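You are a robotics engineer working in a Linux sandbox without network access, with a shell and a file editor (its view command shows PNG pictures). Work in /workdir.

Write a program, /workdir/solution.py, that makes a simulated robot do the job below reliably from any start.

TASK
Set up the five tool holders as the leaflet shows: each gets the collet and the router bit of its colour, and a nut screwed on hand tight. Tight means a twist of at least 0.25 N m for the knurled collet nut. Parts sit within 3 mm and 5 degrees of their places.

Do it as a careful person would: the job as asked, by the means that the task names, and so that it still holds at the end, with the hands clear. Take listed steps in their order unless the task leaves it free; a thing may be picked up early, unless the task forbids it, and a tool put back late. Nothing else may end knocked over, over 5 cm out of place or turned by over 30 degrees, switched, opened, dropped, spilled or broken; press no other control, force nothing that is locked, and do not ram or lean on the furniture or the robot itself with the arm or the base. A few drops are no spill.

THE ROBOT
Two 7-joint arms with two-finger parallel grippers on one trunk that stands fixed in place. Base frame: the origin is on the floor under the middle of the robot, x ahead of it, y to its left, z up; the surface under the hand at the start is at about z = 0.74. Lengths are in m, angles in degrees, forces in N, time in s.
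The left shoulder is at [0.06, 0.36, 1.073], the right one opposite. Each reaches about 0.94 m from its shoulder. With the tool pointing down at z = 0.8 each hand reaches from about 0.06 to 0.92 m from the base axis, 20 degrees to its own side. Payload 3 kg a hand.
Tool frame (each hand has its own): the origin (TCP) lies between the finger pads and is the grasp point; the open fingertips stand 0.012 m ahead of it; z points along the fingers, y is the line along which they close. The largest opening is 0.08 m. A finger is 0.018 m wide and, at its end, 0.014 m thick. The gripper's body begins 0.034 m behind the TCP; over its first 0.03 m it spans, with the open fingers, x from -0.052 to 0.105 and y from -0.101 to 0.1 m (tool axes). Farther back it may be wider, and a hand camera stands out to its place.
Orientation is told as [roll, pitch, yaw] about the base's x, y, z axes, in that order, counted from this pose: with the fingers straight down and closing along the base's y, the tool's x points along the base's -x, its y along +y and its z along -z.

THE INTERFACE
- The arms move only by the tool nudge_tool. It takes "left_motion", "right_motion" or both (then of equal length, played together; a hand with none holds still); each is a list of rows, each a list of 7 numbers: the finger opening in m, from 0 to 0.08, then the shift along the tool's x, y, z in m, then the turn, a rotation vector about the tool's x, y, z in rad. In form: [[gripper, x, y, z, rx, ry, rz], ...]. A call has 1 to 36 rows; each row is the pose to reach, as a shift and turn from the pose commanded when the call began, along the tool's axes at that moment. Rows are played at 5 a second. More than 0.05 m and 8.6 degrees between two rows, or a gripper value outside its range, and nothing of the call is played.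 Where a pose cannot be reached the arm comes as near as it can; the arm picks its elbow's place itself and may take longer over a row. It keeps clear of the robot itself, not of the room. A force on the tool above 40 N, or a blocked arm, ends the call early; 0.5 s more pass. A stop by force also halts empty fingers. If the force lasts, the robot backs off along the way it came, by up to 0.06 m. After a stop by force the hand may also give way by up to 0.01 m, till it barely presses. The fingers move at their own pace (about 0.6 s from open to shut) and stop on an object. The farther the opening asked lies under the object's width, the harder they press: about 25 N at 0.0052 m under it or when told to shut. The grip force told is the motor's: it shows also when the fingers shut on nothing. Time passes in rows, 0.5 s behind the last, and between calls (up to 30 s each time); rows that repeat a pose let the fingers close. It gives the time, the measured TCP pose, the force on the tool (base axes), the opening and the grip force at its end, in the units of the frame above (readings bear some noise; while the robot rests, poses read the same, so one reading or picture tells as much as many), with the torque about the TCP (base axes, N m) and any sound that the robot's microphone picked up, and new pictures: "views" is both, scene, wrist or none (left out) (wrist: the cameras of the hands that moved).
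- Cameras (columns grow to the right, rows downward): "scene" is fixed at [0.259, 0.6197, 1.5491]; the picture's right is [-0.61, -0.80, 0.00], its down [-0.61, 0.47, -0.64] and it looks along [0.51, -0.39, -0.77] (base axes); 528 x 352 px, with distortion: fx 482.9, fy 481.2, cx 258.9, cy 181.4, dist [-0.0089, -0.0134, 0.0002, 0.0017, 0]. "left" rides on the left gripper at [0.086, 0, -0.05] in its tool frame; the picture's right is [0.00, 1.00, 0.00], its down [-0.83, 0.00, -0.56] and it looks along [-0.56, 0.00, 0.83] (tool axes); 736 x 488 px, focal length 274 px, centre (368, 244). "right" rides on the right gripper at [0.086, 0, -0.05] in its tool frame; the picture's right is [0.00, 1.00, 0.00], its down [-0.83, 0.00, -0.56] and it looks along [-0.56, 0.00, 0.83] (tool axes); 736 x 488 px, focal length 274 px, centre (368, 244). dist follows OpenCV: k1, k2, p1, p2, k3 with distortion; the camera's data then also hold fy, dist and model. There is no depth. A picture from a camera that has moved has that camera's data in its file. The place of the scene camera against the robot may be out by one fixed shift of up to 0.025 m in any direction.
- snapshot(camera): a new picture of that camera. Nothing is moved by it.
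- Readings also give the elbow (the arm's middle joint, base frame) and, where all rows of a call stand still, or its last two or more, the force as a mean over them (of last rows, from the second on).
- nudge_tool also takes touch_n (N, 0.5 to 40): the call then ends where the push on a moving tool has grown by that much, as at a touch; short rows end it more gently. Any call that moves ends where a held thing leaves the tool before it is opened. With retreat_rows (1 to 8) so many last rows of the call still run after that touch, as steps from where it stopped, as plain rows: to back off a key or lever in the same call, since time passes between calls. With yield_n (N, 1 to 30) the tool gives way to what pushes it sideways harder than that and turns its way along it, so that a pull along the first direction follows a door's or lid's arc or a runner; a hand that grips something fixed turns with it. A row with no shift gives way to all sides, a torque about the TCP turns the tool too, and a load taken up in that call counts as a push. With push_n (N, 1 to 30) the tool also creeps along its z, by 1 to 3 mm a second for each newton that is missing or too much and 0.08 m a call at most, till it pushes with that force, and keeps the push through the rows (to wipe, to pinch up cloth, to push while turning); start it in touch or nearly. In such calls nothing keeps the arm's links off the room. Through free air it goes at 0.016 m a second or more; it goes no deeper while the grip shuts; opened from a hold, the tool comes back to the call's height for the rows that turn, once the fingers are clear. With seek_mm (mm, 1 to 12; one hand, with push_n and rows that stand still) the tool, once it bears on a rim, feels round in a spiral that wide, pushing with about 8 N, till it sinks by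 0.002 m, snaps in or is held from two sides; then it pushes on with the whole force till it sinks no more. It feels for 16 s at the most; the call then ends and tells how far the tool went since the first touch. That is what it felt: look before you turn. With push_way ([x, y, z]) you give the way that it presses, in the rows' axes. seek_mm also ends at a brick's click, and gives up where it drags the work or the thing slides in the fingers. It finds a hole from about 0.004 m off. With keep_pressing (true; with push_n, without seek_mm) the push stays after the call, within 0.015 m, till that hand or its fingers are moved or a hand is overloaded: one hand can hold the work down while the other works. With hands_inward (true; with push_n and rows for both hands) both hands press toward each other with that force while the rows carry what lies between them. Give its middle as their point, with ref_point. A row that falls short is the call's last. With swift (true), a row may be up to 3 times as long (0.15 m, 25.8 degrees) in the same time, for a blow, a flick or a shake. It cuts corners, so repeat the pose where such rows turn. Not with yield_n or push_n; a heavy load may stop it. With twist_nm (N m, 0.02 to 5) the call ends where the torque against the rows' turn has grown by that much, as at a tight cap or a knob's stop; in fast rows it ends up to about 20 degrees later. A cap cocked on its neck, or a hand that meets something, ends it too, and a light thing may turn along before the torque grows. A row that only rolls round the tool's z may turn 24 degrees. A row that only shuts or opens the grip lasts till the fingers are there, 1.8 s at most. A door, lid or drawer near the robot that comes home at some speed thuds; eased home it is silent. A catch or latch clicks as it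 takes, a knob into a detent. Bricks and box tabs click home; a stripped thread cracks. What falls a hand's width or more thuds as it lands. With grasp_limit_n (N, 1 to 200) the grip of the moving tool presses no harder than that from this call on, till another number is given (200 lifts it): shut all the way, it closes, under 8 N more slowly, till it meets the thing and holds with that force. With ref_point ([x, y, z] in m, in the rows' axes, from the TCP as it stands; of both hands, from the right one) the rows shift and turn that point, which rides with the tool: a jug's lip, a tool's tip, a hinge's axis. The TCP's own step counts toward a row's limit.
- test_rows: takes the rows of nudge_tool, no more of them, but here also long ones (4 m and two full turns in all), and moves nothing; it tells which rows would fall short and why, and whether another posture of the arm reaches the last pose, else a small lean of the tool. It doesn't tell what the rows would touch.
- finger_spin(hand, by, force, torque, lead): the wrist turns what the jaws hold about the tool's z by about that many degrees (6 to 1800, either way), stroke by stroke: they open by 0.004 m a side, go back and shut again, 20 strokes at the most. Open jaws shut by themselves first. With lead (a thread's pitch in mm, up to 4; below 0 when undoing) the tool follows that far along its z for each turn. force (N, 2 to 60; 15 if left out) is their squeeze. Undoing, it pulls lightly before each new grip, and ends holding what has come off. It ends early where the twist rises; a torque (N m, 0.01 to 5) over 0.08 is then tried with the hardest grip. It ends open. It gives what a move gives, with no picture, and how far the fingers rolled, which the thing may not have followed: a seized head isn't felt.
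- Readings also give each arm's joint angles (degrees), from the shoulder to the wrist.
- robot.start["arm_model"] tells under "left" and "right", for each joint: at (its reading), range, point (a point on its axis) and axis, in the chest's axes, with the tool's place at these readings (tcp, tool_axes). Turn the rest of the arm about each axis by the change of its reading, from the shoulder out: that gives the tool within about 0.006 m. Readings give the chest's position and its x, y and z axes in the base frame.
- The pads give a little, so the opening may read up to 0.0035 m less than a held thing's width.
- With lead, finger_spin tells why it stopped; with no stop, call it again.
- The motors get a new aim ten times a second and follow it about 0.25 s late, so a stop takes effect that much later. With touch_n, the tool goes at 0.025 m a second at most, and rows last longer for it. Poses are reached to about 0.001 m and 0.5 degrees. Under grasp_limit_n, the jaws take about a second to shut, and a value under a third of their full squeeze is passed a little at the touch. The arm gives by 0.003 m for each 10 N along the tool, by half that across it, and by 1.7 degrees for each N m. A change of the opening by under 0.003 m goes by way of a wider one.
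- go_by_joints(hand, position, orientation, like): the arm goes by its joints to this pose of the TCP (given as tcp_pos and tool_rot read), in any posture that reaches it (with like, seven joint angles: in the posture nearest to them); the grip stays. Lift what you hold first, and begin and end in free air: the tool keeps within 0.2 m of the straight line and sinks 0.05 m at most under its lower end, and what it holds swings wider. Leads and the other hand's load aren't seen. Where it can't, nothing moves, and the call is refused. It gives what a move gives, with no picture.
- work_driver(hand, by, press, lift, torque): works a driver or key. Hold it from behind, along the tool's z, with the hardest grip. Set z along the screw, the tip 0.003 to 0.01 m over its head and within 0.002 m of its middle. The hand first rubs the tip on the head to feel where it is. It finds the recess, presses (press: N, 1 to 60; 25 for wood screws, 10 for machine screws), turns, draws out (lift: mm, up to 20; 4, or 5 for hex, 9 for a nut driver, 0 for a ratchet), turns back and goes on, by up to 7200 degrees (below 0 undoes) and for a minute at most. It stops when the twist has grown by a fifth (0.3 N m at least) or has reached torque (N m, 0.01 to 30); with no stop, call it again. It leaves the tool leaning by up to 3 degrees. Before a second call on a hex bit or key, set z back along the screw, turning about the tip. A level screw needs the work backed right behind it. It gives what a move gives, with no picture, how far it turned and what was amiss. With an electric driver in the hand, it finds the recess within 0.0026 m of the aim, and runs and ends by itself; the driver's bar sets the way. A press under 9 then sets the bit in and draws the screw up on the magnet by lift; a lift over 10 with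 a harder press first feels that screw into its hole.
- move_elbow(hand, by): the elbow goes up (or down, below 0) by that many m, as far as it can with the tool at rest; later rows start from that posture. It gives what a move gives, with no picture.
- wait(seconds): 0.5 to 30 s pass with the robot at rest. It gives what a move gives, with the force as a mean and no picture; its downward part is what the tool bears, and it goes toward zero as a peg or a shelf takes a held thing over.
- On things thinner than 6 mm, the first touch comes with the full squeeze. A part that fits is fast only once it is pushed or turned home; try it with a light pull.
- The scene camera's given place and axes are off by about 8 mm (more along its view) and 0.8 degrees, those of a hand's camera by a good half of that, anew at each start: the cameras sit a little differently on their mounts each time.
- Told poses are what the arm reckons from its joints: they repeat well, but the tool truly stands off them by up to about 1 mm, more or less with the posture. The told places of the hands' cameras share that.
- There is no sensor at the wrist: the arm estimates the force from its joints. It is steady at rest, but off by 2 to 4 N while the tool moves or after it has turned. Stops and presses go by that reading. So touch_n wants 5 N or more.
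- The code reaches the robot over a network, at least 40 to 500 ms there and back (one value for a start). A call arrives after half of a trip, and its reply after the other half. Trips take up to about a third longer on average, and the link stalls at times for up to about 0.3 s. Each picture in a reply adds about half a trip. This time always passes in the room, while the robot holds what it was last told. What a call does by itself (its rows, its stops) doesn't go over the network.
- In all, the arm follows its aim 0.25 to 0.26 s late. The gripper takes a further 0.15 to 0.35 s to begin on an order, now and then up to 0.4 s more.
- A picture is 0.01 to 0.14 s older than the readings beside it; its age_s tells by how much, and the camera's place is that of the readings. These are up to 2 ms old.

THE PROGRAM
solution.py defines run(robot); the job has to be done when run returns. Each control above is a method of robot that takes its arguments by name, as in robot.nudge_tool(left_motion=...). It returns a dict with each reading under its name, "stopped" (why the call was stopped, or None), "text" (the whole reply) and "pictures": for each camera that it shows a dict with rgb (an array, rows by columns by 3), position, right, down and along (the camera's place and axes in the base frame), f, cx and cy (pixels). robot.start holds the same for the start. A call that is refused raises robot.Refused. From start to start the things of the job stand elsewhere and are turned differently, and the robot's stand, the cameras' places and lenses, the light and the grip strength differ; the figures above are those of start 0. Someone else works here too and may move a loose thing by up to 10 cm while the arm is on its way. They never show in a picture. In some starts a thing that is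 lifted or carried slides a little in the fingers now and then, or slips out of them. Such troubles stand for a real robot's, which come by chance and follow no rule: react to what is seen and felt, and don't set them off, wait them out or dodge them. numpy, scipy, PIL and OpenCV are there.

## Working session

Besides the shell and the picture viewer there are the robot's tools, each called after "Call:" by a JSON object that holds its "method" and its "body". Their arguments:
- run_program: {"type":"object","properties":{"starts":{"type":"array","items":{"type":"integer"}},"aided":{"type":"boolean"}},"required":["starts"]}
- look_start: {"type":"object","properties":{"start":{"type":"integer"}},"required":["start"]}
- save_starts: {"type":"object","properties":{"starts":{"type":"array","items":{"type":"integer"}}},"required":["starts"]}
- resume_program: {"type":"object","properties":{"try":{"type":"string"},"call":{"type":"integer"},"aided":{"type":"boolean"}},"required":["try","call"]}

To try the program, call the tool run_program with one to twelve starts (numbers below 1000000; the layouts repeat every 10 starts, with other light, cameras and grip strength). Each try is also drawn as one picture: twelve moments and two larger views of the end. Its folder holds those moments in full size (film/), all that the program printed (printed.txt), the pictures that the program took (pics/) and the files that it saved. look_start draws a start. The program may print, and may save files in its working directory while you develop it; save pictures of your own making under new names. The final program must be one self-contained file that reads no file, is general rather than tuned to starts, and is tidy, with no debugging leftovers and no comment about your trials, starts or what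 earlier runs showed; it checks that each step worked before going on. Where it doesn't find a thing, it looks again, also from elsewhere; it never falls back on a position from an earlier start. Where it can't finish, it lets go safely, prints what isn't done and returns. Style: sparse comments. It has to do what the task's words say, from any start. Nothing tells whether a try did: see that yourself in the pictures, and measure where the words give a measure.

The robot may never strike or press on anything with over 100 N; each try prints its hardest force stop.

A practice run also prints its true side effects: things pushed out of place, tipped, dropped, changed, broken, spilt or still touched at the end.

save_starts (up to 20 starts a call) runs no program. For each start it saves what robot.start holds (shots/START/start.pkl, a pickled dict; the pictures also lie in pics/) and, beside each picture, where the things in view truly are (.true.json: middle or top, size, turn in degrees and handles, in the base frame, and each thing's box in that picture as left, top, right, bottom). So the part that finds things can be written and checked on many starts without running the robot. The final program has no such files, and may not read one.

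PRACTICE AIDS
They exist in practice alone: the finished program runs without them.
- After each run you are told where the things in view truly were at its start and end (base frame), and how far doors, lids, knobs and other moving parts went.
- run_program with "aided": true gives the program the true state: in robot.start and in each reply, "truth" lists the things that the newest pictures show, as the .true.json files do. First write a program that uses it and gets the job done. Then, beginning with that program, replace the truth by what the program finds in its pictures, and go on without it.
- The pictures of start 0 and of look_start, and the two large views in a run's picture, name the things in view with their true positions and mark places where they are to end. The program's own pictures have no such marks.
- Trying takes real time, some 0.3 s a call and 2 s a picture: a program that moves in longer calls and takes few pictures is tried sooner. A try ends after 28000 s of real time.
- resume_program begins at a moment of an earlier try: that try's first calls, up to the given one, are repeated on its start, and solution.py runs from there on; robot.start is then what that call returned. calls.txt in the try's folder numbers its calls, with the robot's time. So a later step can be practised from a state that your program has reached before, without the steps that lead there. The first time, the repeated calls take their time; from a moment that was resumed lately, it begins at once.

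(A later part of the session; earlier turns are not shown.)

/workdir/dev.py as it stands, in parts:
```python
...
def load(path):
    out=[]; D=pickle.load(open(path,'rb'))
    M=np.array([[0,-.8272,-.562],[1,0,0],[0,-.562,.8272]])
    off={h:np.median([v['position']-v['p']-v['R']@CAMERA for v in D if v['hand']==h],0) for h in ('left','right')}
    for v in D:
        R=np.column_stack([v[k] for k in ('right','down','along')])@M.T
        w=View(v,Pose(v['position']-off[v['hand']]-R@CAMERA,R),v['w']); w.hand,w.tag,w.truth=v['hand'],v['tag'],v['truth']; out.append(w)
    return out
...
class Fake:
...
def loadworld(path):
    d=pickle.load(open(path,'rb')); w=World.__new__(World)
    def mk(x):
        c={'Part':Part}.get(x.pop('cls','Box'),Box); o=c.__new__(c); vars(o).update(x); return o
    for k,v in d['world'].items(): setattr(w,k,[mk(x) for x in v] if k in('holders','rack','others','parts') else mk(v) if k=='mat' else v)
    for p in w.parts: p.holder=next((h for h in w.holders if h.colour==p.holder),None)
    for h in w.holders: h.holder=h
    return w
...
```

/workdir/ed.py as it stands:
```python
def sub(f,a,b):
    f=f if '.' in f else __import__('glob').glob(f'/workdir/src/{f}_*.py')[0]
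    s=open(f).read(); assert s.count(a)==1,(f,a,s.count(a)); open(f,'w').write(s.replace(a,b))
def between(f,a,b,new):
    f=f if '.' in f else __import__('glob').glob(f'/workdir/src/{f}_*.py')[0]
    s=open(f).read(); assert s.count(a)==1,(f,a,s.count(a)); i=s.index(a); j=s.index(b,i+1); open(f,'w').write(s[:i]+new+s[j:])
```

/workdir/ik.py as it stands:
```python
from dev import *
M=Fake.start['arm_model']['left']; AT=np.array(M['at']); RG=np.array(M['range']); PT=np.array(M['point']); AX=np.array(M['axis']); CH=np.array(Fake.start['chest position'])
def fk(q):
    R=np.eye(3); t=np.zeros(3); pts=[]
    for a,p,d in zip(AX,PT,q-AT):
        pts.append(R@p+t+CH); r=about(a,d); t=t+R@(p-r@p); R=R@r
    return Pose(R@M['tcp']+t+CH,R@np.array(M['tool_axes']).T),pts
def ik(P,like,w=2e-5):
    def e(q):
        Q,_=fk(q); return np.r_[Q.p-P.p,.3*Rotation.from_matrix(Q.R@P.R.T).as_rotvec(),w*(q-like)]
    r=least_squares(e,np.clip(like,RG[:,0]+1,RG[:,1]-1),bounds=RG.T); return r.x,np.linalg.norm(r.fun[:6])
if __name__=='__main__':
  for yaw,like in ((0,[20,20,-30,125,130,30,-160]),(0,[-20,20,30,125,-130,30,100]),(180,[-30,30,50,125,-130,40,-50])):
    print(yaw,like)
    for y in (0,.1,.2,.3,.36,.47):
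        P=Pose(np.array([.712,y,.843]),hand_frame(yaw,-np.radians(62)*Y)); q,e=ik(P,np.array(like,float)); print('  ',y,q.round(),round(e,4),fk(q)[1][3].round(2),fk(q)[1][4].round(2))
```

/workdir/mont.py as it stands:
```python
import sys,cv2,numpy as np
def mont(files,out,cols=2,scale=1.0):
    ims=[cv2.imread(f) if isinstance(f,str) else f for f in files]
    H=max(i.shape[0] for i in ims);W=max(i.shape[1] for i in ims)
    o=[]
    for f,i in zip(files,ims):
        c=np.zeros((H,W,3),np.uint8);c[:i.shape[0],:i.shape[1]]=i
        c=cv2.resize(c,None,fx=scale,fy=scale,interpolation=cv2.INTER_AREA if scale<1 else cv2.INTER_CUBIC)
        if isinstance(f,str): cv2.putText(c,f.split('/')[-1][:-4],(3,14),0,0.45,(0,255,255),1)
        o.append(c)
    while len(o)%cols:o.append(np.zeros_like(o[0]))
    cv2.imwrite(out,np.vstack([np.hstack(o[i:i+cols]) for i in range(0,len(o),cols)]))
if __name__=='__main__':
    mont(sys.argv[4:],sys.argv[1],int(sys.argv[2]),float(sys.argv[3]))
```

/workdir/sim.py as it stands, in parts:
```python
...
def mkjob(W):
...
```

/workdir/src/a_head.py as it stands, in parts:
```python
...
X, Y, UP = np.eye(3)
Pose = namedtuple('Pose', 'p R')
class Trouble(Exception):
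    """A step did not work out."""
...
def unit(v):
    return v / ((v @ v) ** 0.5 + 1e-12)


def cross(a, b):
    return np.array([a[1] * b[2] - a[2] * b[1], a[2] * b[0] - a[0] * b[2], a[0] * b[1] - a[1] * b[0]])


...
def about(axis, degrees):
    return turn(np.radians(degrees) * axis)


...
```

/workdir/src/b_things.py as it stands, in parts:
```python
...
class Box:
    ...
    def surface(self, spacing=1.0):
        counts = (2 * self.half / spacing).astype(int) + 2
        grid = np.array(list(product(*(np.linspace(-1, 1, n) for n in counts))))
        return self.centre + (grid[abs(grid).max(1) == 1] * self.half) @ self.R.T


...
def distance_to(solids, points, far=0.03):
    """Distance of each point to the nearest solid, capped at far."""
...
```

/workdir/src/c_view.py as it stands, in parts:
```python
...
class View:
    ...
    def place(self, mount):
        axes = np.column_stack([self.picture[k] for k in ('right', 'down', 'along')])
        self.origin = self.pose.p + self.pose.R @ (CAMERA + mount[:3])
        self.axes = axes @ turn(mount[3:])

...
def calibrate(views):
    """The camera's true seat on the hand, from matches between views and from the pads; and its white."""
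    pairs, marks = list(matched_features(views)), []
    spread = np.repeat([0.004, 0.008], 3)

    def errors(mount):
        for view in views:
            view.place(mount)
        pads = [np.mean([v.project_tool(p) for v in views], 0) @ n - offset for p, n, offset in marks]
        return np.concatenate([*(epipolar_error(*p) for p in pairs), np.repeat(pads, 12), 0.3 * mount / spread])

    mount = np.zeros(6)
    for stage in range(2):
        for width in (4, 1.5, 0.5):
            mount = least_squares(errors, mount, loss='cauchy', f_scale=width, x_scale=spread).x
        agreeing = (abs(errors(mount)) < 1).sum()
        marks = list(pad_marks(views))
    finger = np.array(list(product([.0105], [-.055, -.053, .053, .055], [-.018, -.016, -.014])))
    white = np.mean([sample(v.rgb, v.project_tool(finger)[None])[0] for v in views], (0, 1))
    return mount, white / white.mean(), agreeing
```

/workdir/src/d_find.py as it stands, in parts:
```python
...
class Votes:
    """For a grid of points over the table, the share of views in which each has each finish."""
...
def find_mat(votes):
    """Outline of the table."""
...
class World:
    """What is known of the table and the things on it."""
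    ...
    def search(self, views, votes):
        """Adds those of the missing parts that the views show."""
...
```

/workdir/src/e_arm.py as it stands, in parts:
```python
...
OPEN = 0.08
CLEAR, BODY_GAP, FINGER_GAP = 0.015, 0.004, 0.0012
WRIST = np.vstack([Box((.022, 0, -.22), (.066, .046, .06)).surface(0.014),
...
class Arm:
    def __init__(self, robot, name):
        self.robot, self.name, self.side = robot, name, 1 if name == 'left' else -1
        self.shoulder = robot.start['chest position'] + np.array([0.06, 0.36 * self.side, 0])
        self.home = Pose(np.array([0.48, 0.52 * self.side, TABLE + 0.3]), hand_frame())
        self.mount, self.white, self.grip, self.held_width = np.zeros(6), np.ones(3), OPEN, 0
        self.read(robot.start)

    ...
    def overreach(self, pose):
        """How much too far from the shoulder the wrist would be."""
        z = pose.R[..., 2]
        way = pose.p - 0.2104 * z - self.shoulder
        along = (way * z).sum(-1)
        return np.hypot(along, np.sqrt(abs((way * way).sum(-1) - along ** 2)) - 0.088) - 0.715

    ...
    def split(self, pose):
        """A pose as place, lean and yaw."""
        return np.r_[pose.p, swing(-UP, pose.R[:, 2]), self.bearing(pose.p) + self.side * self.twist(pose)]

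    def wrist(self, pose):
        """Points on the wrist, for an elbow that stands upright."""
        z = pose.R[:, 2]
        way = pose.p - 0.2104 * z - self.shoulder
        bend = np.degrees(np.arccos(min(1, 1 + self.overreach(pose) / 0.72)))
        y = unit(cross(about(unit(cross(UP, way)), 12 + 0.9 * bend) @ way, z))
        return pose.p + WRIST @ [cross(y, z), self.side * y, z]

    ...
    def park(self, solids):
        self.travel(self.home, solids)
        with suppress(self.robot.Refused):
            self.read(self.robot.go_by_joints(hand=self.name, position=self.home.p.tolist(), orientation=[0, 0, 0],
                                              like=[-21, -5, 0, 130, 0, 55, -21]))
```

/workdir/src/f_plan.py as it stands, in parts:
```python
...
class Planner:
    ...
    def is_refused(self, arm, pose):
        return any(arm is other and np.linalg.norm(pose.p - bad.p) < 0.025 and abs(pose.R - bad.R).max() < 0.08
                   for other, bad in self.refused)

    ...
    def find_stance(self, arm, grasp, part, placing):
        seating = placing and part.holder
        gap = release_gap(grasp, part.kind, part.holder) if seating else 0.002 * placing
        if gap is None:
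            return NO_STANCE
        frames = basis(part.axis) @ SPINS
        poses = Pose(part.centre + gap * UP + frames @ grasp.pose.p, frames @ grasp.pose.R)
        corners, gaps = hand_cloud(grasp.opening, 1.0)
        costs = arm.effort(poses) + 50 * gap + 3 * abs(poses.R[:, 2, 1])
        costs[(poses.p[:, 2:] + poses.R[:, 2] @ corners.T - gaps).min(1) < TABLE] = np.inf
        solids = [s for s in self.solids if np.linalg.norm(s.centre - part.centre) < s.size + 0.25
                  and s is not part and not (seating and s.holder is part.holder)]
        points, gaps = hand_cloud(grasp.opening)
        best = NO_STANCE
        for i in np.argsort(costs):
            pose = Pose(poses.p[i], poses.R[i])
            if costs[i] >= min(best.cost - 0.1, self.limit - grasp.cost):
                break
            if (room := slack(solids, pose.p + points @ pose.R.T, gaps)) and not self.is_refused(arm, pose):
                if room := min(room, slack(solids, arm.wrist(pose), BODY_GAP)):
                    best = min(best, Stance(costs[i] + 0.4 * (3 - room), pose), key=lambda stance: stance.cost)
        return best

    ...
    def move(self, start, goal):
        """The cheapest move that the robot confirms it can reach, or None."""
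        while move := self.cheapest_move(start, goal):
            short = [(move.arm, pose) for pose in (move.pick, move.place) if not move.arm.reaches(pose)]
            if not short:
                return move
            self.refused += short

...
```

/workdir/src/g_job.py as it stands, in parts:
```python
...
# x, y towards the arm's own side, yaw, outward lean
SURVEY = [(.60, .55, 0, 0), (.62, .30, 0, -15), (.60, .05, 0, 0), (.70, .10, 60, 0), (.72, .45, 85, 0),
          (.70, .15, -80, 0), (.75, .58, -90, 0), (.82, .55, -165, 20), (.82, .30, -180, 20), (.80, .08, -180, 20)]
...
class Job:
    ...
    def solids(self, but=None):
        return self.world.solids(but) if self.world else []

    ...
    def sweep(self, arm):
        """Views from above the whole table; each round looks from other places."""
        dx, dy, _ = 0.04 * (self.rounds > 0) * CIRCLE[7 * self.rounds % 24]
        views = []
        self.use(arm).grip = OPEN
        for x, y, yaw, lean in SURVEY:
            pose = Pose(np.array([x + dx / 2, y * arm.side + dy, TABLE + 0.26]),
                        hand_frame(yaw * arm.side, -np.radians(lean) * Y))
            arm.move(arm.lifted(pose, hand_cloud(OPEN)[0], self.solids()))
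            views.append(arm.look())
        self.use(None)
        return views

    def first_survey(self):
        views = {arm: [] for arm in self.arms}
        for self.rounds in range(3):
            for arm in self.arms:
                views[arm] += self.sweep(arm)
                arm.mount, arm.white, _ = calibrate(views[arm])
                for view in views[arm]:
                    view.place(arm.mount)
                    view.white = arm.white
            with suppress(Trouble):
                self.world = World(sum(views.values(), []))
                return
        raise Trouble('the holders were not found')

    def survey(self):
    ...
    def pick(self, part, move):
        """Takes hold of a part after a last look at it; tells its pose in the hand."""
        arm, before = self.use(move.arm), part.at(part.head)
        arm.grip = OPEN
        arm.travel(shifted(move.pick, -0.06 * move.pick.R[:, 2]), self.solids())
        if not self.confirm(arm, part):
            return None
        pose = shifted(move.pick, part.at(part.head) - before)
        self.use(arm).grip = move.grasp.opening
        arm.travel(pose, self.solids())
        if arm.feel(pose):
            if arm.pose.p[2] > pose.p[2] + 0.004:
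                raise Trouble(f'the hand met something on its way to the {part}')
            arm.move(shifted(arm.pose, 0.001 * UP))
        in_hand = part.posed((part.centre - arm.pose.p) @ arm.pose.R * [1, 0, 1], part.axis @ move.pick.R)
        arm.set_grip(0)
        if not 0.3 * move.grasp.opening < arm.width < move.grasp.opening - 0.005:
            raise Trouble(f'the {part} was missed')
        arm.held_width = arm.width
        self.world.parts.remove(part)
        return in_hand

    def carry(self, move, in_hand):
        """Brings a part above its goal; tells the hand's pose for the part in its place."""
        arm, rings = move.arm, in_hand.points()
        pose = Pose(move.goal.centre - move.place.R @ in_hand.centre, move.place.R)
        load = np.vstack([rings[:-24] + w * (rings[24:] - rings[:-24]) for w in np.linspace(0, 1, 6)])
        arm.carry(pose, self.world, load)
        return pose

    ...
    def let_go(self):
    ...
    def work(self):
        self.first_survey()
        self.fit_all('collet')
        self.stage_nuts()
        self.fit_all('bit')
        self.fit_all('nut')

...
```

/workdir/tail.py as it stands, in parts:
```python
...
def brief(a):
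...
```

View /workdir/v/a.png

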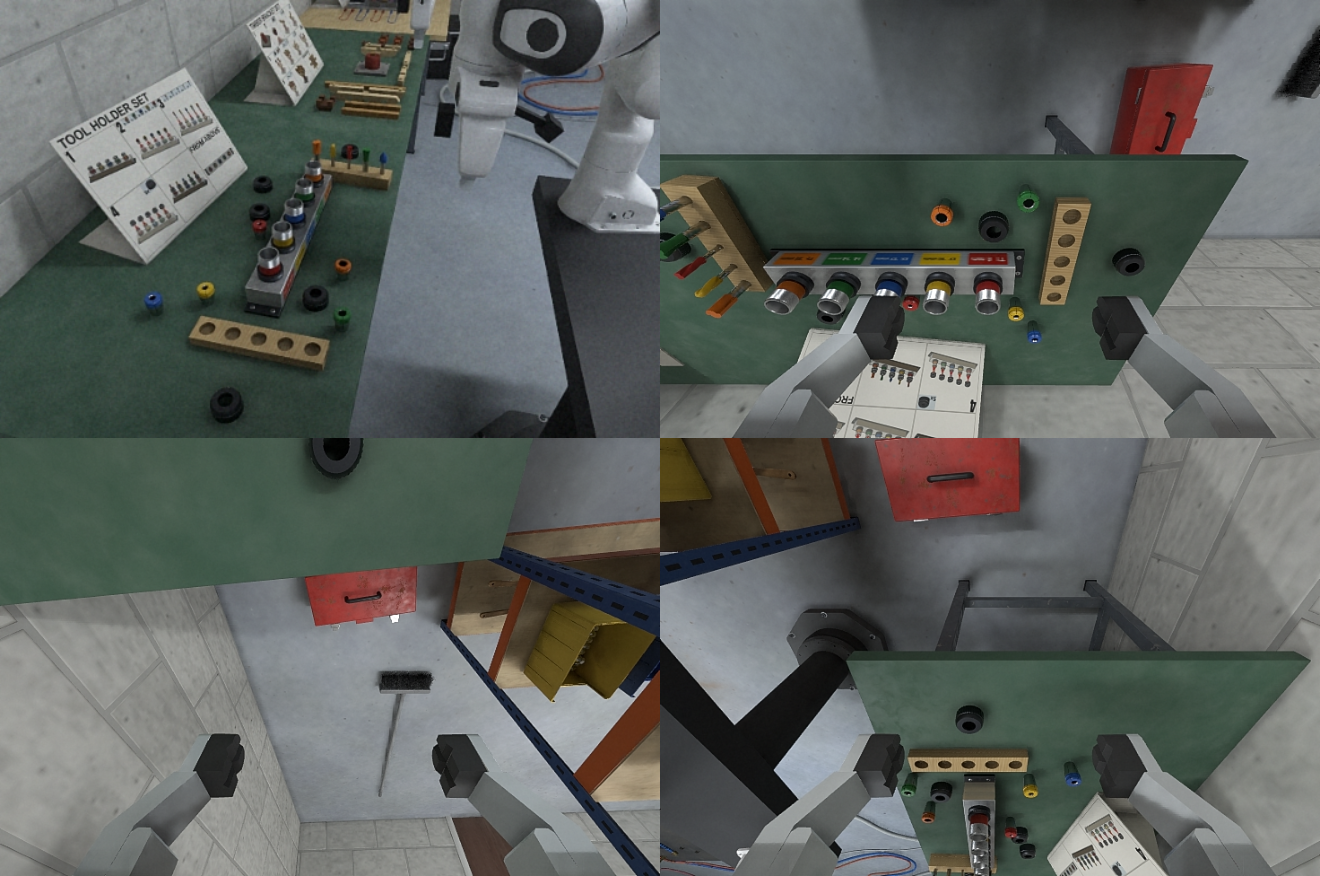

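```bash
cd /workdir; OPENBLAS_NUM_THREADS=1 python - <<'E'
import json,numpy as np,pickle,glob
np.set_printoptions(precision=3,suppress=True)
def floor(n,u,v,z=0):
    c=json.load(open(f'runs/029_start17/pics/{n}_left.json')); u*=736/660; v*=736/660
    d=np.array(c['along'])+(u-c['cx'])/c['f']*np.array(c['right'])+(v-c['cy'])/c['f']*np.array(c['down']); p=np.array(c['position'])
    return p+d*(z-p[2])/d[2]
print('post foot',floor('026',858,523-438),'far post',floor('019',444,623-438),'table corner',floor('026',848,655-438,.74),floor('000',1248,158,.74))
from dev import *
for r in sorted(glob.glob('runs/029_start*/state.pkl')):
    if '17' in r: continue
    W=loadworld(r); c=W.mat.surface(); print(r[9:17],W.rack[0].centre[:2],c[:,:2].min(0),c[:,:2].max(0))
for f in range(20):
    s=pickle.load(open(f'shots/{f}/start.pkl','rb')); print(f,np.round(s['left_tcp_pos'],2),np.round(s['right_tcp_pos'],2),end='; ')
E
python - <<'E'
import cv2,numpy as np,glob
ims=[]
for s in (1,4,9,12,3,8,10,16,15):
    for h,k in (('left',5),('right',5)):
        f=sorted(glob.glob(f'runs/029_start{s}/pics/*_{h}.png'))[k]; im=cv2.resize(cv2.imread(f),(240,160)); cv2.putText(im,f'{s}{h[0]}',(3,150),0,.6,(0,0,255),2); ims.append(im)
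cv2.imwrite('v/a.png',np.vstack([np.hstack(ims[i:i+6]) for i in (0,6,12)]))
E
```

```text
post foot [2.737 0.566 0.   ] far post [0.227 0.936 0.   ] table corner [1.533 0.46  0.74 ] [0.516 1.388 0.74 ]
start1/s [0.7204 0.1099] [ 0.52 -0.7 ] [1.036 0.648]
start10/ [0.7202 0.1594] [ 0.52 -0.7 ] [1.036 0.696]
start12/ [0.7196 0.1098] [ 0.52 -0.7 ] [1.036 0.648]
start15/ [0.721  0.2111] [ 0.524 -0.7  ] [1.036 0.748]
start16/ [0.7202 0.0098] [ 0.52 -0.7 ] [1.036 0.548]
start3/s [0.7695 0.1606] [ 0.568 -0.7  ] [1.036 0.7  ]
start4/s [0.7196 0.3094] [ 0.52 -0.7 ] [1.036 0.844]
start8/s [0.72   0.0107] [ 0.52 -0.7 ] [1.036 0.548]
start9/s [0.7197 0.2095] [ 0.52 -0.7 ] [1.036 0.744]
0 [0.62 0.27 1.08] [ 0.54 -0.2   1.04]; 1 [0.52 0.3  1.12] [ 0.59 -0.27  1.06]; 2 [0.5  0.22 1.05] [ 0.49 -0.18  1.11]; 3 [0.54 0.32 1.06] [ 0.51 -0.17  1.03]; 4 [0.5  0.27 1.05] [ 0.63 -0.18  1.07]; 5 [0.59 0.35 1.11] [ 0.6  -0.22  1.08]; 6 [0.64 0.22 1.11] [ 0.46 -0.28  1.09]; 7 [0.41 0.06 1.07] [ 0.51 -0.37  1.12]; 8 [0.56 0.22 1.11] [ 0.63 -0.22  1.12]; 9 [0.53 0.44 1.07] [ 0.55 -0.04  1.12]; 10 [0.54 0.23 1.07] [ 0.65 -0.15  1.06]; 11 [0.45 0.25 1.08] [ 0.58 -0.18  1.09]; 12 [0.46 0.22 1.05] [ 0.56 -0.2   1.06]; 13 [0.57 0.29 1.07] [ 0.5  -0.2   1.05]; 14 [0.47 0.36 1.13] [ 0.51 -0.17  1.05]; 15 [0.48 0.23 1.06] [ 0.52 -0.13  1.11]; 16 [0.5  0.18 1.11] [ 0.56 -0.3   1.1 ]; 17 [0.48 0.08 1.03] [ 0.45 -0.4   1.09]; 18 [0.48 0.2  1.09] [ 0.55 -0.27  1.02]; 19 [0.46 0.36 1.09] [ 0.65 -0.04  1.04]; 
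```

View /workdir/v/a.png

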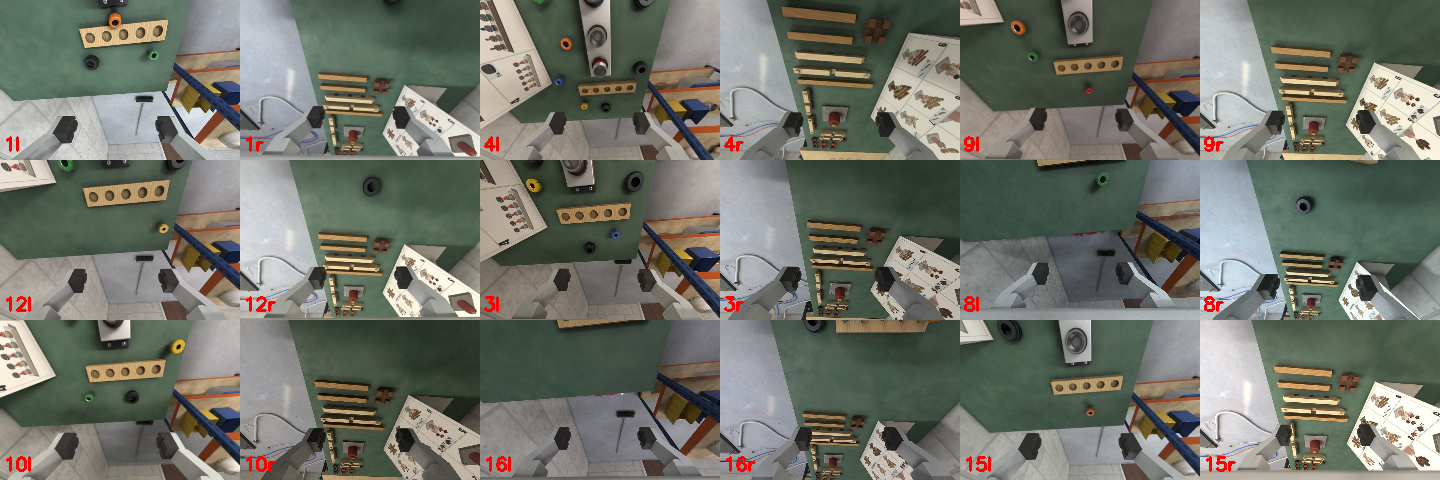

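```bash
cd /workdir; OPENBLAS_NUM_THREADS=1 python - <<'E'
import json,numpy as np
np.set_printoptions(precision=3,suppress=True)
def floor(n,u,v,z=0):
    c=json.load(open(f'runs/029_start17/pics/{n}_left.json')); u*=736/660; v*=736/660
    d=np.array(c['along'])+(u-c['cx'])/c['f']*np.array(c['right'])+(v-c['cy'])/c['f']*np.array(c['down']); p=np.array(c['position'])
    return p+d*(z-p[2])/d[2]
print('post foot',floor('026',198,85),'table corner',floor('026',188,217,.74),floor('026',648,222,.74))
from ik import *
q=np.array([-6,63,9,65,24,32,-62.]); P,pts=fk(q)
F=Fake(); a=Arm(F,'left'); W=loadworld('runs/029_start15/state.pkl')
G=Pose(np.array([.8898,.3375,.80]),P.R); q2,e=ik(G,q); P,pts=fk(q2); print(q2,e,np.array(pts))
w=a.wrist(G); print('model wrist gap',distance_to(W.solids(),w,.2).min(), w[w[:,2].argmin()])
G=Pose(np.array([.889,.336,.768]),P.R); w=a.wrist(G); d=distance_to(W.solids(),w,.2); print('model wrist gap at pick',d.min(), w[d.argmin()], a.overreach(G))
z=G.R[:,2]; way=G.p-.2104*z-a.shoulder; bend=np.degrees(np.arccos(min(1,1+a.overreach(G)/.72))); y=unit(cross(about(unit(cross(UP,way)),12+.9*bend)@way,z)); print('model y',y)
print('true y',unit(cross(z,pts[6]-pts[5])))
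E
grep -m1 -B22 "met something" runs/029_start15/log.txt | grep "< move" | cut -c1-200; grep -h "wrist leant" runs/029_start15/log.txt | cut -c1-110 | sed -n '2p;4p;6p;9p'
```

```text
post foot [0.25  0.568 0.   ] table corner [0.533 0.461 0.74 ] [1.237 0.451 0.74 ]
[ -6.0245  65.2248   9.2483  63.7043  24.0773  31.1593 -62.6078] 4.1965570335026243e-07 [[0.06   0.3602 1.0731]
 [0.06   0.3602 1.0731]
 [0.3454 0.3903 1.2055]
 [0.3806 0.3807 1.1315]
 [0.7327 0.3681 0.9581]
 [0.7327 0.3681 0.9581]
 [0.8512 0.3701 0.8863]]
model wrist gap 0.004904863217911273 [0.7366 0.3811 0.9004]
model wrist gap at pick 0.0037502332980127277 [0.7307 0.3764 0.8982] -0.03045255021968396
model y [-0.3978  0.7849 -0.4751]
true y [ 0.2867 -0.8464  0.4487]
< move Move(2.3 left g[0.    0.    0.015][  0. -30.   0.] o0.07 pick[0.8914 0.337  0.768 ][ -0. -30. -40.] place[0.721  0.3751 0.872 ][  0. -30.  -5.] <black nut [0.721  0.3751 0.848 ] t0 h0>) 8s
    . 493 l  [0.8964, 0.3388, 0.7996] [0.9, -31.0, -40.1] w 0.08 F [0.1, 0.2, 0.7] q [ -6  67  10  62  23  30 
    565 l {'touch_n': 7} [0.8967, 0.3389, 0.7985] [0.7, -30.9, -40.3] w 0.0699 F [0.8, -1.5, 0.4] T [0.09, 0.0
    . 567 l  [0.8957, 0.3377, 0.8575] [1.0, -31.1, -40.4] w 0.08 F [-0.4, -1.5, 0.1] q [ -6  59   9  66  23  3
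    . 640 l  [0.8953, 0.3382, 0.8566] [0.7, -30.8, -40.3] w 0.08 F [0.5, -0.4, -1.4] q [ -6  60   9  66  23  3
```

```bash
cd /workdir; python - <<'E'
from ed import *
sub('e',"CLEAR, BODY_GAP, FINGER_GAP = 0.015, 0.004, 0.0012","CLEAR, WRIST_GAP, BODY_GAP, FINGER_GAP = 0.015, 0.01, 0.004, 0.0012")
sub('f',"arm.wrist(pose), BODY_GAP","arm.wrist(pose), WRIST_GAP")
sub('e',"np.array([0.48, 0.52 * self.side","np.array([0.45, 0.38 * self.side")
sub('e',"like=[-21, -5, 0, 130, 0, 55, -21]","like=[-3, -19, 0, 142, 0, 57, -3]")
between('g','SURVEY = ','ENTERED','''SURVEY = [(.62, .30, 0, -15), (.60, .05, 0, 0), (.70, .10, 60, 0), (.72, .45, 85, 0), (.60, .55, 0, 0),
          (.75, .58, -90, 0), (.70, .15, -80, 0), (.80, .08, -180, 20), (.82, .28, -180, 20), (.82, .55, -165, 20)]
''')
sub('g','''            pose = Pose(np.array([x + dx / 2''','''            if y > 0.3:  # furniture may stand beyond the table's end
                mat = self.world.mat if self.world else find_mat(Votes(views))
                y = np.clip((mat.surface()[:, 1] * arm.side).max() - 0.14, 0.33, y)
            pose = Pose(np.array([x + dx / 2''')
between('g','''        for self.rounds in range(3):''','''        raise Trouble('the holders were''','''        for self.rounds in range(3):
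            self.let_go()
            with suppress(Trouble):
                for arm in self.arms:
                    views[arm] += self.sweep(arm)
                    arm.mount, arm.white = calibrate(views[arm])
                    for view in views[arm]:
                        view.place(arm.mount)
                        view.white = arm.white
                self.world = World(sum(views.values(), []))
                return
''')
sub('c',"        agreeing = (abs(errors(mount)) < 1).sum()\n","        errors(mount)\n")
sub('c',"white / white.mean(), agreeing","white / white.mean()")
sub('f','''abs(pose.R - bad.R).max() < 0.08
                   for other, bad in self.refused)''','''abs(pose.R - bad.R).max() < near
                   for other, bad, near in self.refused)''')
sub('f',"short = [(move.arm, pose) for","short = [(move.arm, pose, 0.08) for")
sub('g','''            if arm.pose.p[2] > pose.p[2] + 0.004:
''','''            if arm.pose.p[2] > pose.p[2] + 0.004:
                self.refused.append((arm, move.pick, 0.3))
''')
sub('g','''        arm.carry(pose, self.world, load)''','''        if in_hand.kind == 'bit':  # it may slide far down in the fingers
            load = np.vstack([load, load - 0.022 * in_hand.axis])
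        arm.carry(pose, self.world, load)''')
E
cat > elbow.py <<'E'
from ik import *
import re
for r in sys.argv[1:]:
  for d in sorted(glob.glob(f'runs/{r}_start*/')):
    try: end=loadworld(d+'state.pkl').mat.surface()[:,1].max()
    except Exception: continue
    best=(-9,)
    for l in open(d+'log.txt'):
        m=re.search(r'(\d+) l .* q \[(.*?)\]',l)
        if m and int(m.group(1))>56 and ' w 0.08' not in l and ' w 0.079' not in l:
            q=np.array(m.group(2).split(),float); best=max(best,(round(fk(q)[1][3][1]-end,3).item(),m.group(1),m.group(2)))
    print(d,best)
E
OPENBLAS_NUM_THREADS=1 python elbow.py 028 029; cat > t26.py <<'E'
from sim import *
for r in sys.argv[1:]:
    f=min(glob.glob(f'runs/{r}/state[0-9]*.pkl'),key=lambda f:int(f.split('state')[-1][:-4])); W=loadworld(f); print('==',r)
    job,R=mkjob(W); job.first_survey=lambda:None; job.work(); print('left',[brief(p) for p in W.parts if not p.holder])
E
(OPENBLAS_NUM_THREADS=1 timeout -s INT 500 python -u t26.py 029_start{1,3,4,8,9} > o1 2>&1 &  OPENBLAS_NUM_THREADS=1 timeout -s INT 500 python -u t26.py 029_start{10,12,15,16} >o2 2>&1; wait); cat o1 o2 | sed 's/ t0 h0//g; s/  */ /g; s/rows h.*//' | awk '!/\]> [01]\.[0-9] /'
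```

```text
runs/028_start1/ (-0.228, '95', '-14  47   7  96  43  47  50')
runs/028_start3/ (-0.236, '839', '-19  64   0  62   0  54   1')
runs/028_start4/ (-0.299, '1030', '-52  45  35 124 -25 -18 -22')
runs/028_start9/ (-0.283, '342', '-20  48  -1  92   1  40  -1')
runs/029_start1/ (-0.219, '72', '-16  48   8  94  47  52  46')
runs/029_start10/ (-0.239, '349', '-42  32  49 119 -13  23 -40')
runs/029_start12/ (-0.218, '119', '-18  30   1 127  -1  23  -1')
runs/029_start15/ (-0.253, '130', '-26  53  -2  82   2  46  -4')
runs/029_start16/ (-0.171, '371', '-16  41  42 119 -43  20 -36')
runs/029_start3/ (-0.238, '405', '-18  64  -2  62   1  54   1')
runs/029_start4/ (-0.336, '474', '-27  60  -4  70   5  50  -2')
runs/029_start8/ (-0.153, '336', '-13  47  21 101  28  16 -76')
runs/029_start9/ (-0.283, '144', '-20  48  -1  92   1  40  -2')
== 029_start1
<orange collet [0.721 0.363 0.764] t40 h96> 1.3 l g[ 0. 16.] b-0 o0.051 (t40 y91) (t0 y-30) 62 
<black nut [ 0.868 -0.043 0.753]> 2.3 r g[ 0. 15.] b-30 o0.07 (t30 y45) (t30 y45) <black nut [0.605 0.18 0.753]> 38 
left []
== 029_start3
<black nut [0.875 0.144 0.753]> 2.2 l g[ 0. 15.] b15 o0.07 (t15 y-190) (t15 y-10) <black nut [0.65 0.255 0.753]> 65 
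<yellow bit [ 0.752 -0.178 0.793]> 2.4 l g[ 0. 36.] b-30 o0.034 (t30 y-40) (t30 y-10) 54 
left []
== 029_start4
left []
== 029_start8
<red collet [0.914 0.218 0.76 ]> 2.2 l g[ 0. 16.] b-25 o0.051 (t25 y-10) (t25 y-15) 25 
<black nut [0.857 0.015 0.753]> 3.7 l g[ 3. 15.] b25 o0.07 (t25 y-190) (t25 y5) <black nut [0.605 0. 0.753]> 48 
left []
== 029_start9
<black nut [0.868 0.034 0.753]> 4.3 l g[ 6. 15.] b25 o0.07 (t25 y-195) (t25 y10) <black nut [0.605 0.27 0.753]> 62 
<black nut [0.847 0.139 0.753]> 2.4 l g[ 0. 15.] b-10 o0.07 (t10 y-45) (t10 y-30) 40 
left []
== 029_start10
<black nut [0.846 0.056 0.753]> 2.0 l g[ 0. 15.] b20 o0.07 (t20 y-195) (t20 y-25) <black nut [0.605 0.045 0.753]> 46 
<red bit [ 0.691 -0.12 0.796] t2 h23> 0.4 l g[ 0. 24.] b-5 o0.032 (t5 y-45) (t5 y-5) 56 
left []
== 029_start12
left []
== 029_start15
<blue collet [0.894 0.169 0.76 ]> 2.2 l g[ 0. 16.] b-30 o0.051 (t30 y-45) (t30 y-15) 26 
<yellow collet [0.79 0.205 0.76 ]> 2.4 l g[ 0. 16.] b-10 o0.051 (t10 y-180) (t10 y-5) 43 
left []
== 029_start16
<orange collet [0.862 0.051 0.76 ]> 2.3 l g[ 0. 16.] b-30 o0.051 (t30 y-50) (t30 y-40) 28 
<black nut [ 0.855 -0.035 0.753]> 2.5 r g[ 0. 15.] b-25 o0.07 (t25 y50) (t25 y35) <black nut [0.605 0.015 0.753]> 37 
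left ['<black nut [ 0.825 -0.201 0.753]>']
```

```bash
cd /workdir && ls && wc -l src/*.py && cat build.sh && cat tail.py
```

```text
__pycache__
base.py
build.sh
cal.pkl
cal0.py
cal004.pkl
cal016.pkl
dev.py
ed.py
elbow.py
exp_arm.py
geo.py
ik.py
lg.sh
mont.py
noscrew.py
nutlog.py
o1
o2
pics
prof
runs
scene.pkl
shots
sim.py
solution.py
src
src_old1
start0
t1.py
t10.py
t11.py
t12.py
t13.py
t14.py
t15.py
t16.py
t17.py
t18.py
t19.py
t2.py
t20.py
t21.py
t22.py
t23.py
t24.py
t25.py
t26.py
t3.py
t4.py
t5.py
t6.py
t7.py
t8.py
t9.py
tab.py
tail.py
tlog.py
tr.sh
v
w
x1.py
x2.py
   66 src/a_head.py
  138 src/b_things.py
  161 src/c_view.py
  373 src/d_find.py
  182 src/e_arm.py
  135 src/f_plan.py
  337 src/g_job.py
 1392 total
#!/bin/sh
# usage: build.sh [extra files appended after the tracing tail]; build.sh final
cd /workdir
if [ "$1" = final ]; then cat src/[a-z]_*.py > solution.py; else cat src/[a-z]_*.py tail.py "$@" > solution.py; fi
python -m py_compile solution.py && wc -l solution.py


# ---- practice-only tracing ----
import pickle, time, functools, traceback
np.set_printoptions(precision=4, suppress=True, linewidth=200)
LOG=open('log.txt','w'); T0=time.time(); VIEWS=[]; STATE={'n':0,'clock':0,'truth':[]}
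def note(*a): print(*a,file=LOG,flush=True)
def extra(r): return [l[:90] for l in r['text'].split('\n') if not l.startswith(('left_','right_','chest','clock','left joints','right joints','picture','views','stops so far'))]
def brief(a):
    if isinstance(a,Part): return f'<{a} {a.centre} t{a.tilt():.0f} h{np.degrees(np.arctan2(a.axis[1],a.axis[0])):.0f}>'
    if isinstance(a,Pose): return f'{a.p}{Rotation.from_matrix(a.R@hand_frame()).as_euler("xyz",True).round()}'
    if isinstance(a,Move): return f'Move({a.cost:.1f} {a.arm.name} g{brief(a.grasp.pose)} o{a.grasp.opening} pick{brief(a.pick)} place{brief(a.place)} {brief(a.goal)})'
    if isinstance(a,dict): return str([(k.colour,v[0].centre[:2].round(2).tolist(),bool(v[1])) for k,v in a.items()])
    if isinstance(a,Arm): return a.name
    if isinstance(a,(list,tuple)): return '['+', '.join(brief(x) for x in a[:4])+']'
    if isinstance(a,(View,Votes)): return 'v'
    if isinstance(a,float): return f'{a:.4g}'
    return str(a)[:80]
def trace(cls,*names,args=True):
    for name in names:
        if not hasattr(cls,name): continue
        def make(f,name=name):
            def g(self,*a,**k):
                t=time.time()
                note(f'> {name}',*(map(brief,a) if args else ()),f'[call {STATE["n"]} clock {STATE["clock"]} real {t-T0:.0f}]')
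                try: r=f(self,*a,**k)
                except Trouble as e: note(f'! {name} TROUBLE {e}'); raise
                if r is not None: note(f'< {name}',brief(r),f'{time.time()-t:.0f}s')
                return r
            return g
        setattr(cls,name,make(getattr(cls,name)))
def true_near(part):
    c=[t for t in STATE['truth'] if t['name'].endswith(part.kind)]
    if not c: return ''
    t=min(c,key=lambda t:np.linalg.norm(t['centre']-part.centre)); return f"err {((part.centre-t['centre'])*1e3).round(1)} t{t['tilt']} y{t['yaw']}"
_shows=World.shows
def shows(self,part,views,*a,**k):
    b=part.centre.copy(); r=_shows(self,part,views,*a,**k)
    if len(views)<5 or not r: note('  shows',r,brief(part),'moved',((part.centre-b)*1e3).round(1),'q',STATE.get('q'),true_near(part),'view',len(VIEWS)-1)
    return r
World.shows=shows
_q=Fit.quality
def quality(self,p): STATE['q']=q=round(float(_q(self,p)),2); return q
Fit.quality=quality
_update=World.update
def update(self,*a):
    old=list(self.parts); _update(self,*a)
    note('  found',*[brief(p) for p in self.parts if p not in old and (old or p.tilt()>1)],'missing',[(c,self.missing(c)) for c in (*HUES,'black') if self.missing(c)])
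World.update=update
_look=Arm.look
def look(self):
    v=_look(self); VIEWS.append(dict(v.picture,p=v.pose.p,R=v.pose.R,w=v.opening,hand=self.name,truth=STATE['truth'],call=STATE['n'])); return v
Arm.look=look
trace(Job,'survey','examine','fit','let_go','run_down','tighten','dislodge','inspect','stage_nuts','share_nuts'); trace(Job,'pick','carry','put',args=False); trace(Planner,'move','relay',args=False)
class Spy:
    def __init__(s,robot): s.robot=robot; s.start=robot.start; s.Refused=robot.Refused
    def __getattr__(s,name):
        def f(**k):
            k=HOOK(s.robot,name,k)
            try: r=getattr(s.robot,name)(**k)
            except s.Refused as e: note('   REFUSED',name,str(e)[:200]); raise
            STATE['n']+=1; STATE['clock']=r.get('clock',STATE['clock'])
            if r.get('pictures'): STATE['truth']=r.get('truth') or []
            h=k.get('hand') or ('left' if 'left_motion' in k else 'right'); o={a:b for a,b in k.items() if a in('touch_n','seek_mm','twist_nm','push_n')}
            if name=='test_rows':
                if 'short' in r['text'] or STATE.setdefault('tr',STATE['n'])==STATE['n']: note('    test',h[0],r['text'][-260:].replace('\n',' | '))
            elif h+'_tcp_pos' in r: note('   ' if o or r['stopped'] else '    .',STATE['n'],h[0],o or '',r[h+'_tcp_pos'],r[h+'_tool_rot'],'w',r[h+'_width'],'F',r[h+'_force'],*(['T',r[h+'_wrist_torque']] if o else ['q',np.round(r[h+'_joint angles']).astype(int)]),*(['STOPPED'] if r['stopped'] else []),*([] if 'views' in k else extra(r)))
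            return r
        return f
def HOOK(robot,name,k): return k
def save(job,name='state.pkl',views=VIEWS):
    pickle.dump(dict(views=views,cal={a.name:(a.mount,a.white) for a in job.arms},world=job.world and {k:[dict(vars(x),cls=type(x).__name__,holder=getattr(getattr(x,'holder',None),'colour',None)) for x in v] if isinstance(v,list) and k in('holders','rack','others','parts') else vars(v) if k=='mat' else v for k,v in vars(job.world).items()}),open(name,'wb'))
def restore(job,path):
    d=pickle.load(open(path,'rb'))
    for a in job.arms: a.mount,a.white=d['cal'][a.name]
    w=job.world=World.__new__(World)
    def mk(x):
        c={'Part':Part}.get(x.pop('cls','Box'),Box); o=c.__new__(c); vars(o).update(x); return o
    for k,v in d['world'].items(): setattr(w,k,[mk(x) for x in v] if k in('holders','rack','others','parts') else mk(v) if k=='mat' else v)
    for p in w.parts: p.holder=next((h for h in w.holders if h.colour==p.holder),None)
    for h in w.holders: h.holder=h
    return d
_fit=Job.fit
def fit(self,*a): save(self,f'state{STATE["n"]}.pkl',[]); return _fit(self,*a)
Job.fit=fit
def main(job): job.run()
def run(robot):
    job=Job(Spy(robot))
    try: main(job)
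    except Exception: note(traceback.format_exc()); raise
    finally: note('END real',round(time.time()-T0),'clock',STATE['clock'],'calls',STATE['n']); save(job)
```

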